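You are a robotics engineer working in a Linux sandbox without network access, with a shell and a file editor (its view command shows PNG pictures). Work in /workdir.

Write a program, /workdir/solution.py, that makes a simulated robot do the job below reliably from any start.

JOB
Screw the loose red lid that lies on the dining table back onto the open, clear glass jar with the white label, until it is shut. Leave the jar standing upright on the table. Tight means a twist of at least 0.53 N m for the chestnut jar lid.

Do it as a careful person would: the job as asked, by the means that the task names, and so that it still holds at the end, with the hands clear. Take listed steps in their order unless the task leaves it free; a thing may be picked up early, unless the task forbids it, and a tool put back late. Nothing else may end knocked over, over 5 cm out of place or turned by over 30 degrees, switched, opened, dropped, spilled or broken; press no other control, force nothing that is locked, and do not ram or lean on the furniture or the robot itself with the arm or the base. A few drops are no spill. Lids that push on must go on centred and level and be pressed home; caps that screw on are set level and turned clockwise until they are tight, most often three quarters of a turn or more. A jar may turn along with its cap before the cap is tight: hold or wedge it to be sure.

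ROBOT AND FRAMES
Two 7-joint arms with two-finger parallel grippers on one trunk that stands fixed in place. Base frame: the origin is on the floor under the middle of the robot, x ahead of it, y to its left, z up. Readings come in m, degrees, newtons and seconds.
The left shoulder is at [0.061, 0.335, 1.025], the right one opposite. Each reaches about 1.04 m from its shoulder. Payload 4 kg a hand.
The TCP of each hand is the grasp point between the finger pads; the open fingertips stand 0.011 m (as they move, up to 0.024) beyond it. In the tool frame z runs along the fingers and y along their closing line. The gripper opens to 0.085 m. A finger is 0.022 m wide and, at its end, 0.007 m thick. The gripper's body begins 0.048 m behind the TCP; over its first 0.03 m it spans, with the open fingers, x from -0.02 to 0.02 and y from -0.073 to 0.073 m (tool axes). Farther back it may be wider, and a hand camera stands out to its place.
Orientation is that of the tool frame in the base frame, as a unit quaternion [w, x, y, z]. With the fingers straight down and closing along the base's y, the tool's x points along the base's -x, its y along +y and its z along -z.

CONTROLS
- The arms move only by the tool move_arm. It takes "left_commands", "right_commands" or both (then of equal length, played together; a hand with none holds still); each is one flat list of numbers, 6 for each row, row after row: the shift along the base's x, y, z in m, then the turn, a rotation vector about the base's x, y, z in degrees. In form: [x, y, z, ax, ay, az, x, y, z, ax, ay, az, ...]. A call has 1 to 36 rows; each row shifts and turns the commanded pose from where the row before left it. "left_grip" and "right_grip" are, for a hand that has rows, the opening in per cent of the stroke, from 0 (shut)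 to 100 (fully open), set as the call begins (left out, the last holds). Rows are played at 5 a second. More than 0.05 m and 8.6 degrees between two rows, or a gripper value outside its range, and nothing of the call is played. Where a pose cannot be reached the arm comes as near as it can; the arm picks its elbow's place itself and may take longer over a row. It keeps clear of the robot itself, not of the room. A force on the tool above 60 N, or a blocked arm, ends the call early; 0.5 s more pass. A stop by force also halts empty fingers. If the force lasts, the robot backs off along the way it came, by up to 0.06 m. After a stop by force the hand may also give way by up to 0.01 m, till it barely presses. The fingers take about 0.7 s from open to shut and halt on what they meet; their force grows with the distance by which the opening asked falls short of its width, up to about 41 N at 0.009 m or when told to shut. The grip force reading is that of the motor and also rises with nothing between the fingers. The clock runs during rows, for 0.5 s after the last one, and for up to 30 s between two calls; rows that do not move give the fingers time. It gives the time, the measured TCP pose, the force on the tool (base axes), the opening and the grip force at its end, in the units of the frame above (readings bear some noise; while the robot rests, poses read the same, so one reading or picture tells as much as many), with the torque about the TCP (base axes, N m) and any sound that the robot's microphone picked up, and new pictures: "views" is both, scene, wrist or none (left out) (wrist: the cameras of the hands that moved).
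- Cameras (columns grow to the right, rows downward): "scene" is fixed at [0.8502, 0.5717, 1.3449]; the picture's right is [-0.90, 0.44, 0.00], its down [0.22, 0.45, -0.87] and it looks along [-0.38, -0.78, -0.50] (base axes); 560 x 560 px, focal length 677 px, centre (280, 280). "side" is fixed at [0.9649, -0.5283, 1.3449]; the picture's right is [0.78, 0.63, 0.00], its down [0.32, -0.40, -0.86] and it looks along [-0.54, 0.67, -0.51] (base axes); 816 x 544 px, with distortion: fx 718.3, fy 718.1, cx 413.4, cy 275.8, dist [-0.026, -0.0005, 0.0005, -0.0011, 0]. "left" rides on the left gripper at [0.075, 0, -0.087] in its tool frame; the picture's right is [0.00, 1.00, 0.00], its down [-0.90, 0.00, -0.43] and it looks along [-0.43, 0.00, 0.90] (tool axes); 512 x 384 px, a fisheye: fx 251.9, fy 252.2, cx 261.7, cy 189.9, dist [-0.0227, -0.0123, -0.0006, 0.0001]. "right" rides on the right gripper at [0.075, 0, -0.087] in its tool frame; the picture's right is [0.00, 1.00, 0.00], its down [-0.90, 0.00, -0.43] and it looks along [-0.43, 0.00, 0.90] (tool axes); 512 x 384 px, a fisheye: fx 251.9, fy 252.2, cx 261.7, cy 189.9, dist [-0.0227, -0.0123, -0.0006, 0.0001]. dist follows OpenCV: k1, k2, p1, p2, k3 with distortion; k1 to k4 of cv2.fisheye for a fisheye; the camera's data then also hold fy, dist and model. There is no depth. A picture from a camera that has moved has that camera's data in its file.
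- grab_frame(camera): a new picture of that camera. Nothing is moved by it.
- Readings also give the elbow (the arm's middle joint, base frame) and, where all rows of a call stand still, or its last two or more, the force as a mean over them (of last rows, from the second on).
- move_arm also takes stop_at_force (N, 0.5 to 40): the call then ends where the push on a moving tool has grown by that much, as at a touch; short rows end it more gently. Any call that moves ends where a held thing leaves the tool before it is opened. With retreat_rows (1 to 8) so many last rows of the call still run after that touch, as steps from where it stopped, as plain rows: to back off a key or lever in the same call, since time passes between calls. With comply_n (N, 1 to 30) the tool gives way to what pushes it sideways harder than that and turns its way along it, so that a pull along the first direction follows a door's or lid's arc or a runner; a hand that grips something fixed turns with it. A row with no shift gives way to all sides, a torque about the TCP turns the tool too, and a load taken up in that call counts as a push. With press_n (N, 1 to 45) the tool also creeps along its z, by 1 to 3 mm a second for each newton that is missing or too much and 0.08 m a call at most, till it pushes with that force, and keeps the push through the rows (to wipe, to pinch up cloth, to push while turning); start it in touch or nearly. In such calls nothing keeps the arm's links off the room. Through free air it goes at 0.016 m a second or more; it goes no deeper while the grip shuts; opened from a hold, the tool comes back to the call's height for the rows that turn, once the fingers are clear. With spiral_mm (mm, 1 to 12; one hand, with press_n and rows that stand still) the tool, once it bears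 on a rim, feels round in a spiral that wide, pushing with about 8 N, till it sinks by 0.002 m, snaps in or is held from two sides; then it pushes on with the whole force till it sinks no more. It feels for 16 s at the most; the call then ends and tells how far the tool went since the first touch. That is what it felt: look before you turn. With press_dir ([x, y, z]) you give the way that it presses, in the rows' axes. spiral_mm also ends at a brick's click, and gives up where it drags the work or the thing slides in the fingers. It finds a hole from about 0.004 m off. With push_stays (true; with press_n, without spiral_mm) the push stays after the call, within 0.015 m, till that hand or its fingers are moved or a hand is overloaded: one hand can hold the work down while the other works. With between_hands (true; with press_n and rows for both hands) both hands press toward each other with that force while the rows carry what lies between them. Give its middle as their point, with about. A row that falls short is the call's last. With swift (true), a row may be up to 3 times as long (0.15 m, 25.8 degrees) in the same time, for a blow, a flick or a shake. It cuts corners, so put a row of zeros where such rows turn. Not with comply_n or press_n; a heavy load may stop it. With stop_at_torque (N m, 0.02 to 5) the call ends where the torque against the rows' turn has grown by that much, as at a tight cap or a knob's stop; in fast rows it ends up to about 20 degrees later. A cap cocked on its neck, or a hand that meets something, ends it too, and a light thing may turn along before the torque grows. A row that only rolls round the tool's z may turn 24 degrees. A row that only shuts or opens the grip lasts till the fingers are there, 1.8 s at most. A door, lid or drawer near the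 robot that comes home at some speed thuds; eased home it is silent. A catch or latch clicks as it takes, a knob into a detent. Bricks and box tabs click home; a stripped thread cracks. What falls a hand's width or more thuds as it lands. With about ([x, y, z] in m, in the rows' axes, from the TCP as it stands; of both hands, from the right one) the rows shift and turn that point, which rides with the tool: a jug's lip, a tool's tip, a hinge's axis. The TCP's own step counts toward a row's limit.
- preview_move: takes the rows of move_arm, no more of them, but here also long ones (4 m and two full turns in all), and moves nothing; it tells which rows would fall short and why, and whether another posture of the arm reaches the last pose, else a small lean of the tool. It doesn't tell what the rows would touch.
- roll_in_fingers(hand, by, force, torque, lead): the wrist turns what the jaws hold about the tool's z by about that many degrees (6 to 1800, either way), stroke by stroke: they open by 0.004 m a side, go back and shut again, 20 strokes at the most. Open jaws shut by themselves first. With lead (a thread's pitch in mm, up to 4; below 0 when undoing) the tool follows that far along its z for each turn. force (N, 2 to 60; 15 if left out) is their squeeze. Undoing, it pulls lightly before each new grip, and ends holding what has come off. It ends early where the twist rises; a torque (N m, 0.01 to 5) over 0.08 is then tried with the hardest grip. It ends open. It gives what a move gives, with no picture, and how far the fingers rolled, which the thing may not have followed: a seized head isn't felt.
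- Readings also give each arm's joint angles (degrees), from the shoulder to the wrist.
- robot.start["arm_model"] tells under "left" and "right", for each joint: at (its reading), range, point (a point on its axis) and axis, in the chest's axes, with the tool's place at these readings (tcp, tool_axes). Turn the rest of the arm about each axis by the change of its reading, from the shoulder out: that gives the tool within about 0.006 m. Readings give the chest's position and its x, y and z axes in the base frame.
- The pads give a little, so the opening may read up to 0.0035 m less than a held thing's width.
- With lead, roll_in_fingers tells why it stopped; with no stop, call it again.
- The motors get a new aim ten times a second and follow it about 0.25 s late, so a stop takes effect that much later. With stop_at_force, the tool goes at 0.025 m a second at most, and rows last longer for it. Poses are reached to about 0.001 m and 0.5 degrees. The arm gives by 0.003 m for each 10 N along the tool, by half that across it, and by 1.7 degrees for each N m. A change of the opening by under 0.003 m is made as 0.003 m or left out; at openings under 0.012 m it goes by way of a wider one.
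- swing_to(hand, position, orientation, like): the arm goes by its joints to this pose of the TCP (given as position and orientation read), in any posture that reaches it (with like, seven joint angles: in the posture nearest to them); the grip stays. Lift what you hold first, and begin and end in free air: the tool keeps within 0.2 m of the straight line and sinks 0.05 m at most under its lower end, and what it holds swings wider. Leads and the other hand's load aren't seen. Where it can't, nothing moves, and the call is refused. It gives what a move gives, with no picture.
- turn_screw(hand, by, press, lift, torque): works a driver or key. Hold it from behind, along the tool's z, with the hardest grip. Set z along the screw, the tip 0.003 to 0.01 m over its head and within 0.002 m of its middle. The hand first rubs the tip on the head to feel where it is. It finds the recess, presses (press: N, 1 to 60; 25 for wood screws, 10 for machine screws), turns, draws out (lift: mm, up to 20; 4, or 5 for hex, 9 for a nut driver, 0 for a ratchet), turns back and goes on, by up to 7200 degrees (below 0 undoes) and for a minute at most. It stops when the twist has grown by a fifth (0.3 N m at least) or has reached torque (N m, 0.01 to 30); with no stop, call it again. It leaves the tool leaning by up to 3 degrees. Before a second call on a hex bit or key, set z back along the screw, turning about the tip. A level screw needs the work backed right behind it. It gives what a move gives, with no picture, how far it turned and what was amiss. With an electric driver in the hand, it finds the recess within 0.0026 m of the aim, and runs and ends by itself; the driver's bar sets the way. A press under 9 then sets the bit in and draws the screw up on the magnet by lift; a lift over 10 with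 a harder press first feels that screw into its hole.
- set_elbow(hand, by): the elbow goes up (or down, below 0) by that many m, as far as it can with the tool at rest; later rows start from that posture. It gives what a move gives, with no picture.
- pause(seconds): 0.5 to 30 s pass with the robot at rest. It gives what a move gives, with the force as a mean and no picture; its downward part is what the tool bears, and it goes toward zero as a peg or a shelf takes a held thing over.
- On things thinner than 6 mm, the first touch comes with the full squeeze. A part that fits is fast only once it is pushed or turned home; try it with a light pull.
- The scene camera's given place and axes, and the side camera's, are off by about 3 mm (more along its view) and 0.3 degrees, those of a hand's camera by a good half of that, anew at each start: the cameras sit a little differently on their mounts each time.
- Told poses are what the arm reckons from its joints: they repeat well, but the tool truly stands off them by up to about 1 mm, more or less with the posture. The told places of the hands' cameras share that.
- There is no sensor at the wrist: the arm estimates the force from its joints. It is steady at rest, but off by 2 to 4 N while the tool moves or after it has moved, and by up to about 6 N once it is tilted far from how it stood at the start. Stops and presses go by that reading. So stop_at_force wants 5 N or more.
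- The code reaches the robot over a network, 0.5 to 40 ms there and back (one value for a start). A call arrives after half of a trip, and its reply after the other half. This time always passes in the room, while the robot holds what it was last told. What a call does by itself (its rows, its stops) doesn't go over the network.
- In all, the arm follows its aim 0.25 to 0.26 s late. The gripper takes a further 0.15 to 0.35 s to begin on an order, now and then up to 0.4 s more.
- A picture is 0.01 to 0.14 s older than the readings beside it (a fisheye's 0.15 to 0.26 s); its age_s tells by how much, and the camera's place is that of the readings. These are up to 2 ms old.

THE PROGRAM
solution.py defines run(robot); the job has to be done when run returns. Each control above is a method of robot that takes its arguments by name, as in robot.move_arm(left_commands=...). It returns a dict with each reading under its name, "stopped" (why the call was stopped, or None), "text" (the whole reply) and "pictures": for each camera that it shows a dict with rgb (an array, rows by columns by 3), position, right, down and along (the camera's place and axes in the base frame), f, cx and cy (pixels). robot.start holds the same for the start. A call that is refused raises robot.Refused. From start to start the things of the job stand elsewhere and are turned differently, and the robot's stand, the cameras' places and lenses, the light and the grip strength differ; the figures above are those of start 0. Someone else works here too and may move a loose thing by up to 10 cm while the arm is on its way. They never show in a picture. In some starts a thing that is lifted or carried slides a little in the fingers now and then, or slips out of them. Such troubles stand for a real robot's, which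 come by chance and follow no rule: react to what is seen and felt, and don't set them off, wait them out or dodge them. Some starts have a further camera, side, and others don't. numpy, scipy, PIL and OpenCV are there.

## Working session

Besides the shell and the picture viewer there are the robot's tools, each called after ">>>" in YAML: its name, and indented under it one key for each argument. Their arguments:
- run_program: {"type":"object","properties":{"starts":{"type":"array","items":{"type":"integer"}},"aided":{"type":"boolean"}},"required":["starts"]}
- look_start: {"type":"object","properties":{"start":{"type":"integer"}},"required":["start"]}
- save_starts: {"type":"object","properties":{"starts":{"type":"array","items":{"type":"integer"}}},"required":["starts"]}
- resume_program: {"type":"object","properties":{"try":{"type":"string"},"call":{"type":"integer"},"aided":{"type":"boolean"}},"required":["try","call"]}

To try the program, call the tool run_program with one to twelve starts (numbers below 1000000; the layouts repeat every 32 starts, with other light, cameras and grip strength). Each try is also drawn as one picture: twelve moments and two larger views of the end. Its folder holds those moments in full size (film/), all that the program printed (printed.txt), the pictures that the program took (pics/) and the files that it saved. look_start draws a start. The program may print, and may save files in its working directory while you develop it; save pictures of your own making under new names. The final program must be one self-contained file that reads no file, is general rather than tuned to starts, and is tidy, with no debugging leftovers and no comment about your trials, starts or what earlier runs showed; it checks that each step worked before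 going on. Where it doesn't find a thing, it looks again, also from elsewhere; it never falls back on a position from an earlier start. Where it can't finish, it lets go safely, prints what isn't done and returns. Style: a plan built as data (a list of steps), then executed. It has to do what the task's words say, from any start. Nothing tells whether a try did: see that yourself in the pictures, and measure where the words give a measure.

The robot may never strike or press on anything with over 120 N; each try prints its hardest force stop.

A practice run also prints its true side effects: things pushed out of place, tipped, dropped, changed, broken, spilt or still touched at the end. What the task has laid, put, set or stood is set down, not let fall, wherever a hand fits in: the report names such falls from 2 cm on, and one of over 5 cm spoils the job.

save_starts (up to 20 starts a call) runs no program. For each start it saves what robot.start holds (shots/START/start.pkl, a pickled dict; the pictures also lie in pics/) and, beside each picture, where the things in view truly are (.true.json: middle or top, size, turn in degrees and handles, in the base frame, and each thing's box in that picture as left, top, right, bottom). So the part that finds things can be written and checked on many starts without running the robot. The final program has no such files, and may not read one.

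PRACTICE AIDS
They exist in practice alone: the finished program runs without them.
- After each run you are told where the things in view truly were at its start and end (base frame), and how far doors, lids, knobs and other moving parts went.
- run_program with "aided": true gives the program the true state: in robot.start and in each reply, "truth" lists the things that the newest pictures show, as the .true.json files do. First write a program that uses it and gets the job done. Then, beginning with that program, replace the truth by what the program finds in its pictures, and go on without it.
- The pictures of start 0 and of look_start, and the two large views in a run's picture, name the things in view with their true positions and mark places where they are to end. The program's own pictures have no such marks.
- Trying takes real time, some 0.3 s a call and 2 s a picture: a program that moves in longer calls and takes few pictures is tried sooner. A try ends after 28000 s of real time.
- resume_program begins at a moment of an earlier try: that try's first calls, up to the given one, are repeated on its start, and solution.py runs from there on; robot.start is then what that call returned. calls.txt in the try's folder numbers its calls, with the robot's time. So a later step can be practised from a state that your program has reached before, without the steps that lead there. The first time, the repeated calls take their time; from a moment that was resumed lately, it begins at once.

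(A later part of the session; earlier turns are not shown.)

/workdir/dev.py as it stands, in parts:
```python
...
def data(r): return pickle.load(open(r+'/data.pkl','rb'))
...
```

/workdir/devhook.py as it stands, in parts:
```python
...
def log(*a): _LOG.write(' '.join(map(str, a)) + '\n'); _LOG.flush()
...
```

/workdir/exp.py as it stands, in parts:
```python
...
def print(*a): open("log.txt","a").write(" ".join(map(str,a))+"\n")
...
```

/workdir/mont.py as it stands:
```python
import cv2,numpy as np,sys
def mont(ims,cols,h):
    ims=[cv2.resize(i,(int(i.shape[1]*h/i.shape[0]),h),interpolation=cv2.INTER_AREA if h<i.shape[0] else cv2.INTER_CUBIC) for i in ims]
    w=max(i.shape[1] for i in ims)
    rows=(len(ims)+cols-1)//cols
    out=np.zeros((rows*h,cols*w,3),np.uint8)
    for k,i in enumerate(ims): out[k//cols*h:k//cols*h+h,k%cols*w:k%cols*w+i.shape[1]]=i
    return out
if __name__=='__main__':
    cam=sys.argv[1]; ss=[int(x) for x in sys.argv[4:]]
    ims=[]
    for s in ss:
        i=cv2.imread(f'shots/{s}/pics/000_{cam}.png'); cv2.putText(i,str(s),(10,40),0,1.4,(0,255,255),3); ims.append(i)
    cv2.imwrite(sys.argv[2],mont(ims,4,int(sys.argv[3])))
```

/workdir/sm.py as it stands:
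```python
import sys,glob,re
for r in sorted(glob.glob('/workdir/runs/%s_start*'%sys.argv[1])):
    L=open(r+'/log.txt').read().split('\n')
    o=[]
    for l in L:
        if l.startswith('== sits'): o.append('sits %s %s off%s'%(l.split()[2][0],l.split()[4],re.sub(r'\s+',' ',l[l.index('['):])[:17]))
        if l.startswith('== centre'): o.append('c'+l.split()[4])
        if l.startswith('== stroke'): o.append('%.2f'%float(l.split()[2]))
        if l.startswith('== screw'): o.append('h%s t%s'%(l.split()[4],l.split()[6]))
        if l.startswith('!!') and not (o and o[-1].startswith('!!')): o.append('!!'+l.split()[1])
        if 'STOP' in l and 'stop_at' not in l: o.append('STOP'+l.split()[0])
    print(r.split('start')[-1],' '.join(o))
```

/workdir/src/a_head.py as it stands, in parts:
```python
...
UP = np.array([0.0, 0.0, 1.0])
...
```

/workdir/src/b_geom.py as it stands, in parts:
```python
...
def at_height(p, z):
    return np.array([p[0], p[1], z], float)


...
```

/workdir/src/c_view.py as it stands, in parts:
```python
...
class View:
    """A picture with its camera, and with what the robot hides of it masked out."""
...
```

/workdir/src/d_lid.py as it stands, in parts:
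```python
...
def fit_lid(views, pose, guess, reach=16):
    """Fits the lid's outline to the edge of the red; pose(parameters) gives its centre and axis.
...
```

>>> run_program:
  starts: [36,2,4,5,6,8,9,10,12,13,14,16]
  aided: true

```text
start 36: the program ran to its end; ended at 190 s after 121 calls; force stops 0; side effects: none; picture: runs/018_start36/film.png
truly, at the start (base frame, m): chestnut jar middle [0.932, -0.063, 0.8], turned -58.0 degrees; chestnut jar lid middle [0.672, 0.106, 0.757], turned -45.0 degrees
truly, at the end (base frame, m): chestnut jar middle [0.932, -0.065, 0.8], turned -59.0 degrees; cartridge lock lever middle [0.816, 0.289, 0.808], slid to 0.0 (shut 0.0, open 0.024)
truly, parts that move: cartridge lock lever slides from 0 (shut) to 24 (open) mm: 0 at the start, 0 to 0 on the way, 0 at the end; table stove knob turns from 0 (shut) to 140 (open) degrees: 0 at the start, 0 to 0 on the way, 0 at the end; cartridge cover turns from 0 (shut) to 110 (open) degrees: -0 at the start, -0 to -0 on the way, -0 at the end
Done: the lid is tight and the jar stands in its place.

start 2: the program ran to its end; ended at 257 s after 176 calls; force stops 0; side effects: none; picture: runs/018_start2/film.png
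truly, at the start (base frame, m): chestnut jar middle [0.761, -0.086, 0.8], turned 151.0 degrees; chestnut jar lid middle [0.742, 0.036, 0.757], turned -45.0 degrees
truly, at the end (base frame, m): chestnut jar middle [0.761, -0.086, 0.8], turned 151.0 degrees; chestnut jar lid middle [0.739, -0.012, 0.757], turned -47.0 degrees
truly, parts that move: cartridge lock lever slides from 0 (shut) to 24 (open) mm: 0 at the start, 0 to 0 on the way, 0 at the end; table stove knob turns from 0 (shut) to 140 (open) degrees: 0 at the start, 0 to 0 on the way, 0 at the end; cartridge cover turns from 0 (shut) to 110 (open) degrees: -0 at the start, -0 to -0 on the way, -0 at the end
Setback - put the lid aside: the fingers did not close on the lid
Setback - put the lid aside: the fingers did not close on the lid
Setback - put the lid aside: the fingers did not close on the lid
Setback - put the lid aside: the fingers did not close on the lid
Setback - put the lid aside: the fingers did not close on the lid
Setback - put the lid aside: the fingers did not close on the lid
Setback - put the lid aside: the fingers did not close on the lid
Setback - put the lid aside: the fingers did not close on the lid
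Not done: the lid is not screwed tight.

start 4: the program ran to its end; ended at 203 s after 129 calls; force stops 0; side effects: none; picture: runs/018_start4/film.png
truly, at the start (base frame, m): chestnut jar middle [0.932, -0.063, 0.8], turned -58.0 degrees; chestnut jar lid middle [0.672, 0.106, 0.757], turned -45.0 degrees; cartridge lock lever middle [0.816, 0.289, 0.808], slid to 0.0 (shut 0.0, open 0.024); table stove knob middle [0.866, 0.245, 0.798], turned to 0.0 degrees (shut 0.0, open 140.0)
truly, at the end (base frame, m): chestnut jar middle [0.931, -0.063, 0.8], turned -59.0 degrees; cartridge lock lever middle [0.816, 0.289, 0.808], slid to 0.0 (shut 0.0, open 0.024)
truly, parts that move: cartridge lock lever slides from 0 (shut) to 24 (open) mm: 0 at the start, 0 to 0 on the way, 0 at the end; table stove knob turns from 0 (shut) to 140 (open) degrees: 0 at the start, 0 to 0 on the way, 0 at the end; cartridge cover turns from 0 (shut) to 110 (open) degrees: -0 at the start, -0 to -0 on the way, -0 at the end
Done: the lid is tight and the jar stands in its place.

start 5: the program ran to its end; ended at 241 s after 158 calls; force stops 0; side effects: none; picture: runs/018_start5/film.png
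truly, at the start (base frame, m): chestnut jar middle [0.849, -0.191, 0.8], turned -15.0 degrees
truly, at the end (base frame, m): chestnut jar middle [0.907, -0.207, 0.8], turned -18.0 degrees; chestnut jar lid middle [0.907, -0.207, 0.846], turned 18.0 degrees
truly, parts that move: cartridge lock lever slides from 0 (shut) to 24 (open) mm: 0 at the start, 0 to 0 on the way, 0 at the end; table stove knob turns from 0 (shut) to 140 (open) degrees: 0 at the start, 0 to 0 on the way, 0 at the end; cartridge cover turns from 0 (shut) to 110 (open) degrees: -0 at the start, -0 to -0 on the way, -0 at the end
Setback - put the lid aside: the left hand was stopped: stopped in row 8 (left hand): the held thing left the tool; the commanded pose is now the measured one
Setback - take the jar: the jar is no longer where it stood
Done: the lid is tight and the jar stands in its place.

start 6: the program ran to its end; ended at 211 s after 132 calls; force stops 0; side effects: none; picture: runs/018_start6/film.png
truly, at the start (base frame, m): chestnut jar middle [0.842, -0.111, 0.8], turned -99.0 degrees
truly, at the end (base frame, m): chestnut jar middle [0.841, -0.111, 0.8], turned -86.0 degrees; chestnut jar lid middle [0.841, -0.111, 0.846], turned 57.0 degrees
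truly, parts that move: cartridge lock lever slides from 0 (shut) to 24 (open) mm: 0 at the start, 0 to 0 on the way, 0 at the end; table stove knob turns from 0 (shut) to 140 (open) degrees: 0 at the start, 0 to 0 on the way, 0 at the end; cartridge cover turns from 0 (shut) to 110 (open) degrees: -0 at the start, -0 to -0 on the way, -0 at the end
Done: the lid is tight and the jar stands in its place.

start 8: the program ran to its end; ended at 238 s after 158 calls; force stops 0; side effects: none; picture: runs/018_start8/film.png
truly, at the start (base frame, m): chestnut jar middle [0.899, -0.135, 0.8], turned -170.0 degrees; chestnut jar lid middle [0.672, 0.036, 0.757], turned -45.0 degrees; cartridge lock lever middle [0.816, 0.218, 0.808], slid to 0.0 (shut 0.0, open 0.024); table stove knob middle [0.867, 0.174, 0.798], turned to 0.0 degrees (shut 0.0, open 140.0); noodle pot middle [0.851, 0.394, 0.902], turned -45.0 degrees
truly, at the end (base frame, m): chestnut jar middle [0.961, -0.187, 0.8], turned -169.0 degrees; cartridge lock lever middle [0.816, 0.218, 0.808], slid to 0.0 (shut 0.0, open 0.024)
truly, parts that move: cartridge lock lever slides from 0 (shut) to 24 (open) mm: 0 at the start, 0 to 0 on the way, 0 at the end; table stove knob turns from 0 (shut) to 140 (open) degrees: 0 at the start, 0 to 0 on the way, 0 at the end; cartridge cover turns from 0 (shut) to 110 (open) degrees: -0 at the start, -0 to -0 on the way, -0 at the end
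Setback - take the jar: the jar is no longer where it stood
Done: the lid is tight and the jar stands in its place.

start 9: the program ran to its end; ended at 242 s after 158 calls; force stops 0; side effects: none; picture: runs/018_start9/film.png
truly, at the start (base frame, m): chestnut jar middle [0.962, -0.25, 0.8], turned 67.0 degrees; chestnut jar lid middle [0.707, 0.071, 0.757], turned -45.0 degrees
truly, at the end (base frame, m): chestnut jar middle [1.012, -0.297, 0.8], turned 67.0 degrees
truly, parts that move: cartridge lock lever slides from 0 (shut) to 24 (open) mm: 0 at the start, 0 to 0 on the way, 0 at the end; table stove knob turns from 0 (shut) to 140 (open) degrees: 0 at the start, 0 to 0 on the way, 0 at the end; cartridge cover turns from 0 (shut) to 110 (open) degrees: -0 at the start, -0 to -0 on the way, -0 at the end
Setback - take the jar: the jar is no longer where it stood
Done: the lid is tight and the jar stands in its place.

start 10: the program ran to its end; ended at 229 s after 147 calls; force stops 0; side effects: none; picture: runs/018_start10/film.png
truly, at the start (base frame, m): chestnut jar middle [0.904, -0.048, 0.8], turned 146.0 degrees
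truly, at the end (base frame, m): chestnut jar middle [0.906, -0.047, 0.8], turned 123.0 degrees; cartridge lock lever middle [0.816, 0.289, 0.808], slid to 0.0 (shut 0.0, open 0.024); chestnut jar lid middle [0.906, -0.047, 0.846], turned -34.0 degrees
truly, parts that move: cartridge lock lever slides from 0 (shut) to 24 (open) mm: 0 at the start, 0 to 0 on the way, 0 at the end; table stove knob turns from 0 (shut) to 140 (open) degrees: 0 at the start, 0 to 0 on the way, 0 at the end; cartridge cover turns from 0 (shut) to 110 (open) degrees: -0 at the start, -0 to -0 on the way, -0 at the end
Done: the lid is tight and the jar stands in its place.

start 12: the program ran to its end; ended at 237 s after 153 calls; force stops 0; side effects: none; picture: runs/018_start12/film.png
truly, at the start (base frame, m): chestnut jar middle [0.917, -0.13, 0.8], turned 166.0 degrees; chestnut jar lid middle [0.707, 0.071, 0.757], turned -45.0 degrees
truly, at the end (base frame, m): chestnut jar middle [0.969, -0.149, 0.8], turned 168.0 degrees
truly, parts that move: cartridge lock lever slides from 0 (shut) to 24 (open) mm: 0 at the start, 0 to 0 on the way, 0 at the end; table stove knob turns from 0 (shut) to 140 (open) degrees: 0 at the start, 0 to 0 on the way, 0 at the end; cartridge cover turns from 0 (shut) to 110 (open) degrees: -0 at the start, -0 to -0 on the way, -0 at the end
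Setback - take the jar: the jar is no longer where it stood
Done: the lid is tight and the jar stands in its place.

start 13: the program ran to its end; ended at 209 s after 131 calls; force stops 0; side effects: none; picture: runs/018_start13/film.png
truly, at the start (base frame, m): chestnut jar middle [0.884, -0.258, 0.8], turned 62.0 degrees
truly, at the end (base frame, m): chestnut jar middle [0.883, -0.258, 0.8], turned 61.0 degrees; chestnut jar lid middle [0.883, -0.258, 0.846], turned 25.0 degrees
truly, parts that move: cartridge lock lever slides from 0 (shut) to 24 (open) mm: 0 at the start, 0 to 0 on the way, 0 at the end; table stove knob turns from 0 (shut) to 140 (open) degrees: 0 at the start, 0 to 0 on the way, 0 at the end; cartridge cover turns from 0 (shut) to 110 (open) degrees: -0 at the start, -0 to -0 on the way, -0 at the end
Done: the lid is tight and the jar stands in its place.

start 14: the program ran to its end; ended at 193 s after 123 calls; force stops 0; side effects: none; picture: runs/018_start14/film.png
truly, at the start (base frame, m): chestnut jar middle [0.738, -0.05, 0.8], turned 158.0 degrees; chestnut jar lid middle [0.672, 0.106, 0.757], turned -45.0 degrees
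truly, at the end (base frame, m): chestnut jar middle [0.738, -0.049, 0.8], turned 154.0 degrees; chestnut jar lid middle [0.738, -0.049, 0.846], turned -7.0 degrees; cartridge lock lever middle [0.816, 0.289, 0.808], slid to 0.0 (shut 0.0, open 0.024)
truly, parts that move: cartridge lock lever slides from 0 (shut) to 24 (open) mm: 0 at the start, 0 to 0 on the way, 0 at the end; table stove knob turns from 0 (shut) to 140 (open) degrees: 0 at the start, 0 to 0 on the way, 0 at the end; cartridge cover turns from 0 (shut) to 110 (open) degrees: -0 at the start, -0 to -0 on the way, -0 at the end
Done: the lid is tight and the jar stands in its place.

start 16: the program ran to its end; ended at 226 s after 146 calls; force stops 0; side effects: none; picture: runs/018_start16/film.png
truly, at the start (base frame, m): chestnut jar middle [0.827, 0.036, 0.8], turned -115.0 degrees; chestnut jar lid middle [0.742, 0.106, 0.757], turned -45.0 degrees
truly, at the end (base frame, m): chestnut jar middle [0.827, 0.036, 0.8], turned -133.0 degrees; chestnut jar lid middle [0.827, 0.036, 0.846], turned -26.0 degrees
truly, parts that move: cartridge lock lever slides from 0 (shut) to 24 (open) mm: 0 at the start, 0 to 0 on the way, 0 at the end; table stove knob turns from 0 (shut) to 140 (open) degrees: 0 at the start, 0 to 0 on the way, 0 at the end; cartridge cover turns from 0 (shut) to 110 (open) degrees: -0 at the start, -0 to -0 on the way, -0 at the end
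Setback - look over the table: swing_to was refused: it found no way there; nothing moved
Done: the lid is tight and the jar stands in its place.
```

```bash
cd /workdir && python3 sm.py 018; grep -vE "grab_" runs/018_start2/log.txt | cut -c1-230 | sed -n '7,17p'; grep -E "grip': 0|^> take_lid" runs/018_start2/log.txt | cut -c1-230 | tail -4; echo; grep -B6 -A12 -m1 '!!' runs/018_start5/log.txt | cut -c1-260; echo; head -12 runs/018_start16/log.txt | cut -c1-200
```

```text
10 sits T 0.0990 off[-0.0006 -0.0005  c0.0992 0.07 0.04 0.04 1.01 h0.0963 t291.1
12 !!check_jar sits T 0.0997 off[-0.0002 -0.001 0 c0.0998 0.14 0.03 0.03 1.12 h0.0966 t264.7
13 sits T 0.0989 off[ 0.0001 -0.0003  c0.0992 0.12 0.10 0.05 1.50 h0.0965 t274.6
14 sits T 0.0993 off[0. 0.0001 0.0949 c0.0998 -0.05 0.12 0.05 1.01 h0.0963 t268.1
16 !!survey sits T 0.0993 off[ 0.0001 -0.0005  c0.0992 0.07 0.08 0.23 1.16 h0.0965 t290.9
2 !!take_lid STOP#125 !!take_lid
36 sits T 0.0997 off[ 0. -0.0002 0.09 c0.0995 0.05 0.21 -0.02 1.06 h0.0966 t266.4
4 sits T 0.0994 off[ 0.0003 -0.0003  c0.0993 0.05 0.23 0.17 1.26 h0.0963 t274.7
5 STOP#17 !!carry sits T 0.0991 off[-0.0007 0.0001 0 c0.0997 0.07 0.04 0.09 1.04 h0.0966 t270.6
6 sits T 0.0991 off[0.0001 0.0004 0. c0.0996 0.08 0.16 0.10 1.06 h0.0963 t278.5
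8 !!check_jar sits T 0.0993 off[0.0003 0. 0.0963 c0.0997 0.03 0.11 0.09 1.29 h0.0966 t283.7
9 !!check_jar sits T 0.0992 off[ 0.0002 -0.0001  c0.0996 0.17 0.04 -0.02 1.44 h0.0966 t274.1
= recognise True jar [ 0.7556 -0.0846  0.7589] -28 lid [0.7379 0.0361 0.766 ] axis 
> put_lid_aside left [0.73  0.16  0.766]
> take_lid left (0.0, 10.0, 20.0, 30.0, 40.0)
  #9 t26.1 move_   d[236.5 -66.  -65.2  18.9  38.8   3.6] n9 l p[0.7353 0.0366 0.9491] hd-23.6 pt80.0 rl-0.2 F[-0.9  1.5 -0.1] T[-0.12 -0.24 -0.08] w0.0853   jar [0.761, -0.086, 0.8] y151 t0 | jar lid [0.742, 0.036, 0.757] y-45 t0
  #10 t27.4 move_   d[ -0.1   0.6 -49.4  -0.2   0.1  -0.1] n4 l p[0.7355 0.0374 0.8993] hd-23.6 pt80.0 rl-0.2 F[ 1.   2.3 -1.5] T[-0.34 -0.01 -0.21] w0.0853   jar [0.761, -0.086, 0.8] y151 t0 | jar lid [0.742, 0.036, 0.757] y-45 t
= check_lid 0.0038905911761756545 jar [ 0.7556 -0.0846  0.7589] -28 lid [0.7417 0.0368 0.7517] axis 
  #12 t29.2 move_   d[   3.6    0.5 -103.9   -0.2    0.1   -0.1] n6 l p[0.7391 0.0383 0.7951] hd-23.7 pt80.1 rl0.3 F[0.1 1.6 0.6] T[-0.12 -0.11 -0.15] w0.0853   jar [0.761, -0.086, 0.8] y151 t0 | jar lid [0.742, 0.036, 0.757] y-45
= check_lid 0.0005695088582720221 jar [ 0.7556 -0.0846  0.7589] -28 lid [0.7415 0.0362 0.7529] axis 
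  #14 t30.6 move_   d[ -0.3  -0.9 -15.4   0.2  -0.2  -0.1] n4 l p[0.7389 0.0369 0.7804] hd-24.0 pt80.1 rl0.0 F[-0.5  2.5  1.7] T[-0.3  -0.14 -0.09] w0.0853   jar [0.761, -0.086, 0.8] y151 t0 | jar lid [0.742, 0.036, 0.757] y-45 t0
  #15 t33.1 move_ {'left_grip': 0}  d[0. 0. 0. 0. 0. 0.] n1 l p[0.7404 0.0362 0.7886] hd-23.8 pt79.9 rl-0.1 F[-0.9  1.8  8.3] T[-0.26  0.01 -0.14] w0.0000   jar [0.761, -0.086, 0.8] y151 t0 | jar lid [0.743, 0.029, 0.757] y-45 t0
!! take_lid the fingers did not close on the lid
> take_lid left (0.0, 10.0, 20.0, 30.0, 40.0)
  #147 t213.2 move_ {'left_grip': 0}  d[0. 0. 0. 0. 0. 0.] n1 l p[ 0.7321 -0.0078  0.7887] hd-26.7 pt79.6 rl0.0 F[-1.2  1.7  8.1] T[-0.18 -0.41 -0.09] w0.0000   jar [0.761, -0.086, 0.8] y151 t0 | jar lid [0.735, -0.011, 0.757] y-4
> take_lid left (0.0, 10.0, 20.0, 30.0, 40.0)
  #169 t243.0 move_ {'left_grip': 0}  d[0. 0. 0. 0. 0. 0.] n1 l p[ 0.7333 -0.0113  0.7887] hd-27.2 pt79.5 rl0.1 F[0.6 1.7 8.2] T[-0.12  0.09 -0.19] w0.0000   jar [0.761, -0.086, 0.8] y151 t0 | jar lid [0.738, -0.014, 0.757] y-47 t

= check_lid 0.0009733877742800078 jar [ 0.849  -0.1898  0.7488] 165 lid [0.7083 0.0705 0.7549] axis 
  #14 t30.6 move_   d[  1.2  -0.1 -26.9  -0.2   0.2  -0. ] n5 l p[0.7084 0.0708 0.768 ] hd-22.1 pt89.9 rl-0.2 F[0.4 0.  0.6] T[-0.01  0.04 -0.08] w0.0851   jar [0.849, -0.191, 0.8] y-15 t0 | jar lid [0.707, 0.071, 0.757] y-45 t0
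  #15 t32.2 move_ {'left_grip': 0}  d[0. 0. 0. 0. 0. 0.] n1 l p[0.7085 0.0708 0.7682] hd-22.1 pt89.8 rl-0.3 F[0.2 0.  0.6] T[-0.01  0.03 -0.08] w0.0695   jar [0.849, -0.191, 0.8] y-15 t0 | jar lid [0.707, 0.071, 0.757] y-45 t0
> carry left lid [0.0217 0.0895 0.0011]
  #16 t33.3 move_   d[ 0.  0. 12.  0.  0.  0.] n3 l p[0.709  0.0703 0.7799] hd-22.1 pt89.9 rl-0.2 F[-0.5 -0.8 -0.3] T[ 0.12 -0.06 -0.03] w0.0695   jar [0.849, -0.191, 0.8] y-15 t0 | jar lid [0.708, 0.071, 0.769] y-45 t0
  #17 t36.2 move_   d[21.2 90.   0.3 -0.  -0.1 -0. ] n8 l p[0.7319 0.1599 0.7876] hd-22.3 pt89.8 rl-0.0 F[-0.4  0.6 -0.2] T[-0.04 -0.02 -0.01] w0.0000 STOP stopped in row 8 (left hand): the held thing left the tool; the commanded pose is now the measured one  
!! carry the left hand was stopped: stopped in row 8 (left hand): the held thing left the tool; the commanded pose is now the measured one
!! put_lid_aside the left hand was stopped: stopped in row 8 (left hand): the held thing left the tool; the commanded pose is now the measured one
> let_go
> set_down left
  #18 t37.9 move_ {'left_grip': 100}  d[0. 0. 0. 0. 0. 0.] n1 l p[0.7319 0.1598 0.7872] hd-22.3 pt89.7 rl-0.1 F[-0.6  0.5  1.4] T[-0.06 -0.06 -0.01] w0.0851   jar [0.849, -0.191, 0.8] y-15 t0 | jar lid [0.731, 0.162, 0.757] y-47 t0
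> stand_by left
  #19 t40.0 move_   d[  0.    0.  131.6   0.    0.    0. ] n8 l p[0.7318 0.1599 0.9189] hd-22.3 pt89.6 rl0.0 F[-1.5 -0.1  0.6] T[-0.02 -0.22 -0.01] w0.0851   jar [0.849, -0.191, 0.8] y-15 t0 | jar lid [0.731, 0.162, 0.757] y-47 t0
  #20 t45.8 swing   l p[0.4624 0.0676 1.0086] hd-33.6 pt39.9 rl-0.0 F[-0.5  1.1  0.4] T[ 0.04  0.14 -0.36] w0.0851 q[ 31.   5.  -2. 134.   5.  -9.  -4.]   jar [0.849, -0.191, 0.8] y-15 t0 | jar lid [0.731, 0.162, 0.757] y-47 t0
  #21 t46.9 move_   d[ 0.2  0.4  0.2  0.   0.1 -0.1] n3 l p[0.4628 0.0687 1.0087] hd-33.6 pt40.0 rl-0.0 F[-0.8  0.6  0. ] T[ 0.03  0.07 -0.2 ] w0.0851   jar [0.849, -0.191, 0.8] y-15 t0 | jar lid [0.731, 0.162, 0.757] y-47 t0
> set_down right
  #22 t47.7 move_ {'right_grip': 100}  d[0. 0. 0. 0. 0. 0.] n1 r p[ 0.5165 -0.1617  1.005 ] hd21.1 pt37.2 rl-0.1 F[ 0.8 -0.6  0.1] T[ 0.19 -0.04  0.07] w0.0851   jar [0.849, -0.191, 0.8] y-15 t0 | jar lid [0.731, 0.162, 0.757] y-47 t0
> stand_by right
  #23 t49.1 swing   r p[ 0.5291 -0.248   1.0085] hd10.4 pt43.0 rl-0.1 F[ 0.6  2.3 -1.5] T[-0.03 -0.13 -0.14] w0.0851 q[  2.   4.  -8. 131.  11.  -3. -10.]   jar [0.849, -0.191, 0.8] y-15 t0 | jar lid [0.731, 0.162, 0.757] y-47 t0

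> survey
= recognise True jar [0.8247 0.034  0.75  ] 68 lid [0.738  0.1062 0.7571] axis 
  #1 swing_to REFUSED it found no way there; nothing moved
!! survey swing_to was refused: it found no way there; nothing moved
> let_go
> survey
= recognise True jar [0.8247 0.034  0.75  ] 68 lid [0.738  0.1062 0.7571] axis 
  #2 t11.1 swing   l p[0.5177 0.1661 1.0099] hd-20.0 pt37.2 rl-0.1 F[1.8 2.6 1.6] T[-0.28  0.17 -0.47] w0.0851 q[ 16.   6.  -3. 135.   0. -14.   0.]   jar [0.827, 0.036, 0.8] y-115 t0 | jar lid [0.742
  #3 t12.2 move_   d[ 0.6 -0.1  0.1 -0.2 -0.  -0. ] n3 l p[0.5188 0.1658 1.01  ] hd-20.0 pt37.2 rl-0.1 F[1.9 2.9 2.1] T[-0.31  0.26 -0.43] w0.0851   jar [0.827, 0.036, 0.8] y-115 t0 | jar lid [0.742, 
  #4 t20.0 swing   r p[ 0.5377 -0.0672  1.01  ] hd29.6 pt32.0 rl0.1 F[-2.1 -0.1  2. ] T[-0.19  0.31 -0.47] w0.0851 q[ 25.  14.  -4. 131.   1. -23.   0.]   jar [0.827, 0.036, 0.8] y-115 t0 | jar lid [0
  #5 t21.1 move_   d[-0.4  0.1 -0.   0.   0.2 -0.3] n3 r p[ 0.5376 -0.067   1.01  ] hd29.0 pt32.2 rl-0.3 F[-1.6 -0.2  1.6] T[-0.08  0.22 -0.33] w0.0851   jar [0.827, 0.036, 0.8] y-115 t0 | jar lid [0.
  #6 t21.1 grab_ {'camera': 'scene'}    jar [0.827, 0.036, 0.8] y-115 t0 | jar lid [0.742, 0.106, 0.757] y-45 t0
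```

View /workdir/runs/018_start2/film.png

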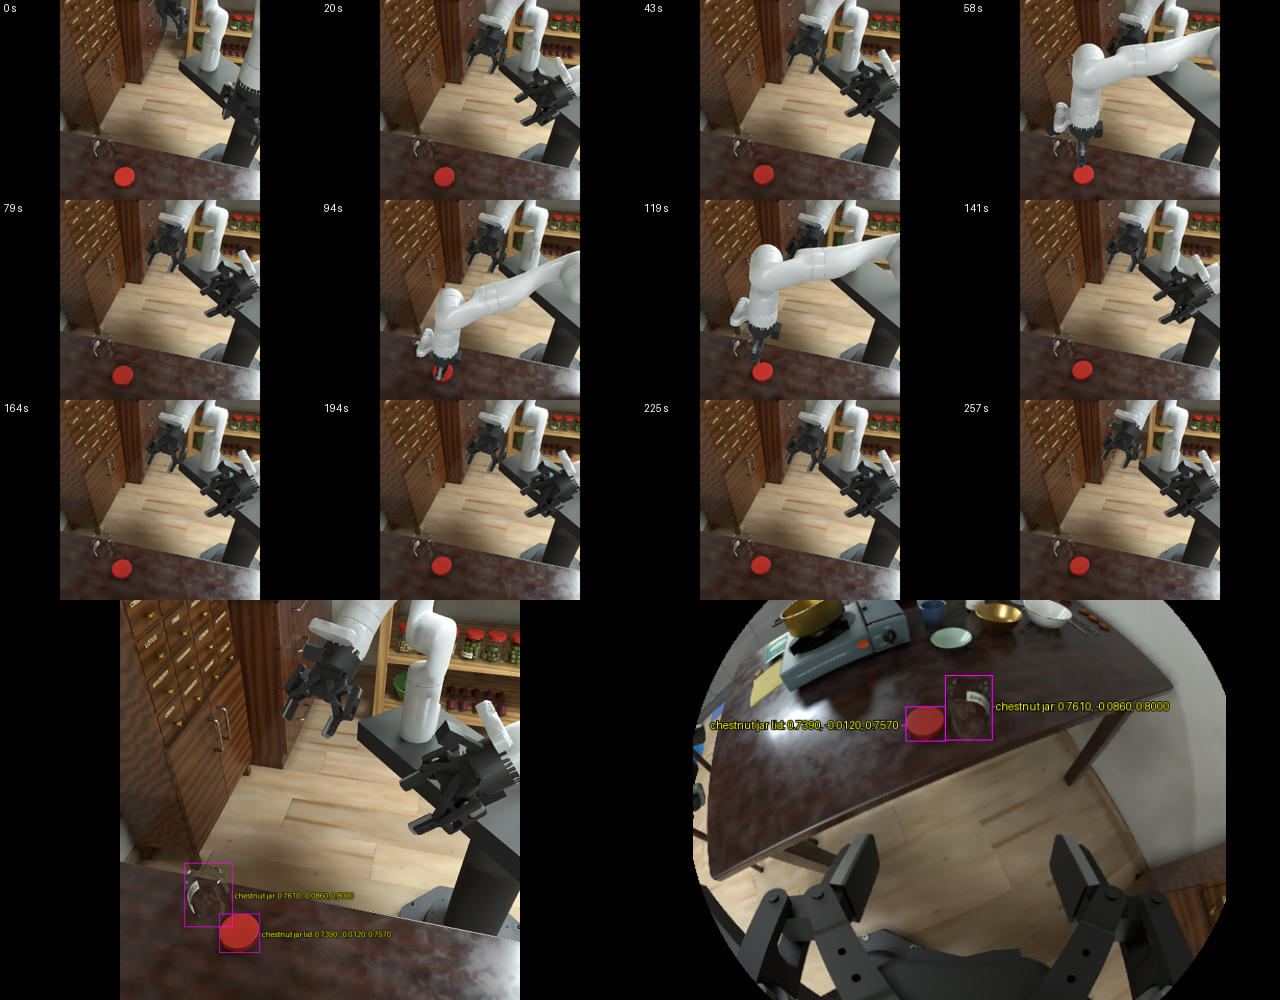

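```bash
cd /workdir && cat > t13.py <<'E'
exec(open('dev.py').read())
import sys
for r in sorted(glob.glob('runs/01[5-8]_start*')):
    if not os.path.exists(r+'/data.pkl'): continue
    D=data(r); S=[]
    for d in D:
        if d['tag']!='survey': break
        S.append(d)
    if not S: continue
    S=S[:4]
    V=[View(d['cam'],d['pic'],d['balls']) for d in S]
    c=np.array(S[-1]['truth']['chestnut jar lid']['centre'])
    o=[]
    for v in V:
        p,h,s=fit_lid([v],lambda p:(at_height(p,c[2]),UP),c[:2],12)
        o.append('%s %s %.2f'%(v.name[:2],np.round((p-c[:2])*1e3,1),s))
    p,h,s=fit_lid(V,lambda p:(p,UP),c,12)
    first=[l for l in open(r+'/log.txt') if l.startswith('= recog')][:2]
    close=[l for l in open(r+'/log.txt') if l.startswith('= check_lid')][:2]
    z=lambda l:float(l.split('lid [')[1].split(']')[0].split()[2])*1e3-757.2
    print(r[5:],'all',np.round((p-c)*1e3,1),'| used',np.round([z(l) for l in first if 'lid [' in l],1),'close',np.round([z(l) for l in close],1),'|',' ; '.join(o) if abs(p[2]-c[2])>0.003 or r.endswith('t2') else '')
E
python3 t13.py
```

```text
015_start1 all [ 0.2 -2.2  2.5] | used [3.3 2.2] close [-5.3 -3.2] | 
015_start62 all [-0.7  0.1  5.3] | used [-0.   0.9] close [2.1 3.2] | sc [-3.6 -1.1] 0.86 ; ri [-0.3  8.8] 0.73 ; le [2.2 0.4] 1.00 ; si [0.8 0.8] 0.95
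016_start0 all [ 2.7  1.6 -2.3] | used [-2. -4.] close [-3.8 -1.1] | 
016_start11 all [ 1.2  0.4 -0.3] | used [-0.8 -0.5] close [-0.4  0.8] | 
016_start24 all [-1.2 -0.7  1.7] | used [0.8 1.2] close [-3.3 -1.8] | 
016_start36 all [-0.7 -1.7  1.5] | used [0.9 1.4] close [-0.9 -0.1] | 
016_start41 all [ 1.4  1.  -0.4] | used [-1.4 -1. ] close [-3.9 -1.9] | 
016_start7 all [1.1 0.7 1.5] | used [-0.6  1. ] close [2.5 1. ] | 
018_start10 all [-2.5  0.8  5.7] | used [1.3 1.9] close [-3.7 -1.4] | sc [4.7 1.5] 0.77 ; ri [-2.7 -0.4] 1.00 ; le [1.8 2. ] 1.00 ; si [-6.1 -2.8] 0.89
018_start12 all [ 1.6  1.2 -0.7] | used [-2.5 -1.7] close [-2.7 -2.3] | 
018_start13 all [ 1.4 -1.3  0.6] | used [-0.8  0.8] close [-0.3 -0.1] | 
018_start14 all [-1.7  0.2  2.7] | used [0.5 0.9] close [-5.1 -2.8] | 
018_start16 all [-2.9  0.6  2.1] | used [-0.1 -0.1] close [-3.2 -3.4] | 
018_start2 all [-4.   0.6  9.8] | used [4.1 8.8] close [-5.5 -4.3] | sc [-5.8 -5.5] 1.00 ; ri [4.3 3.4] 1.00 ; le [0.  0.9] 0.84 ; si [-2.3 -1.9] 0.82
018_start36 all [-0.7 -1.7  1.5] | used [0.9 1.4] close [-1.5 -0.2] | 
018_start4 all [-0.6  0.4  4.3] | used [1.8 3. ] close [-3.8 -2.7] | sc [-7.6 -5.6] 0.92 ; ri [1.1 2.7] 0.91 ; le [ 1.6 -0. ] 1.00 ; si [-1.   4.8] 0.64
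018_start5 all [0.4 3.1 1.8] | used [-5.  -1.2] close [-4.5 -2.3] | 
018_start6 all [-0.5 -0.6  0.8] | used [12.6  0.6] close [0.7 0.6] | 
018_start8 all [-2.  -0.5  4.8] | used [3.7 2.9] close [-2.8  0.1] | sc [-5.2 -4.7] 0.93 ; ri [-0.8 -2.7] 0.81 ; le [-1.3 -0.3] 1.00 ; si [-3.6  4.1] 0.76
018_start9 all [0.2 0.6 2.4] | used [-0.3  1.7] close [-5.7 -4.7] | 
```

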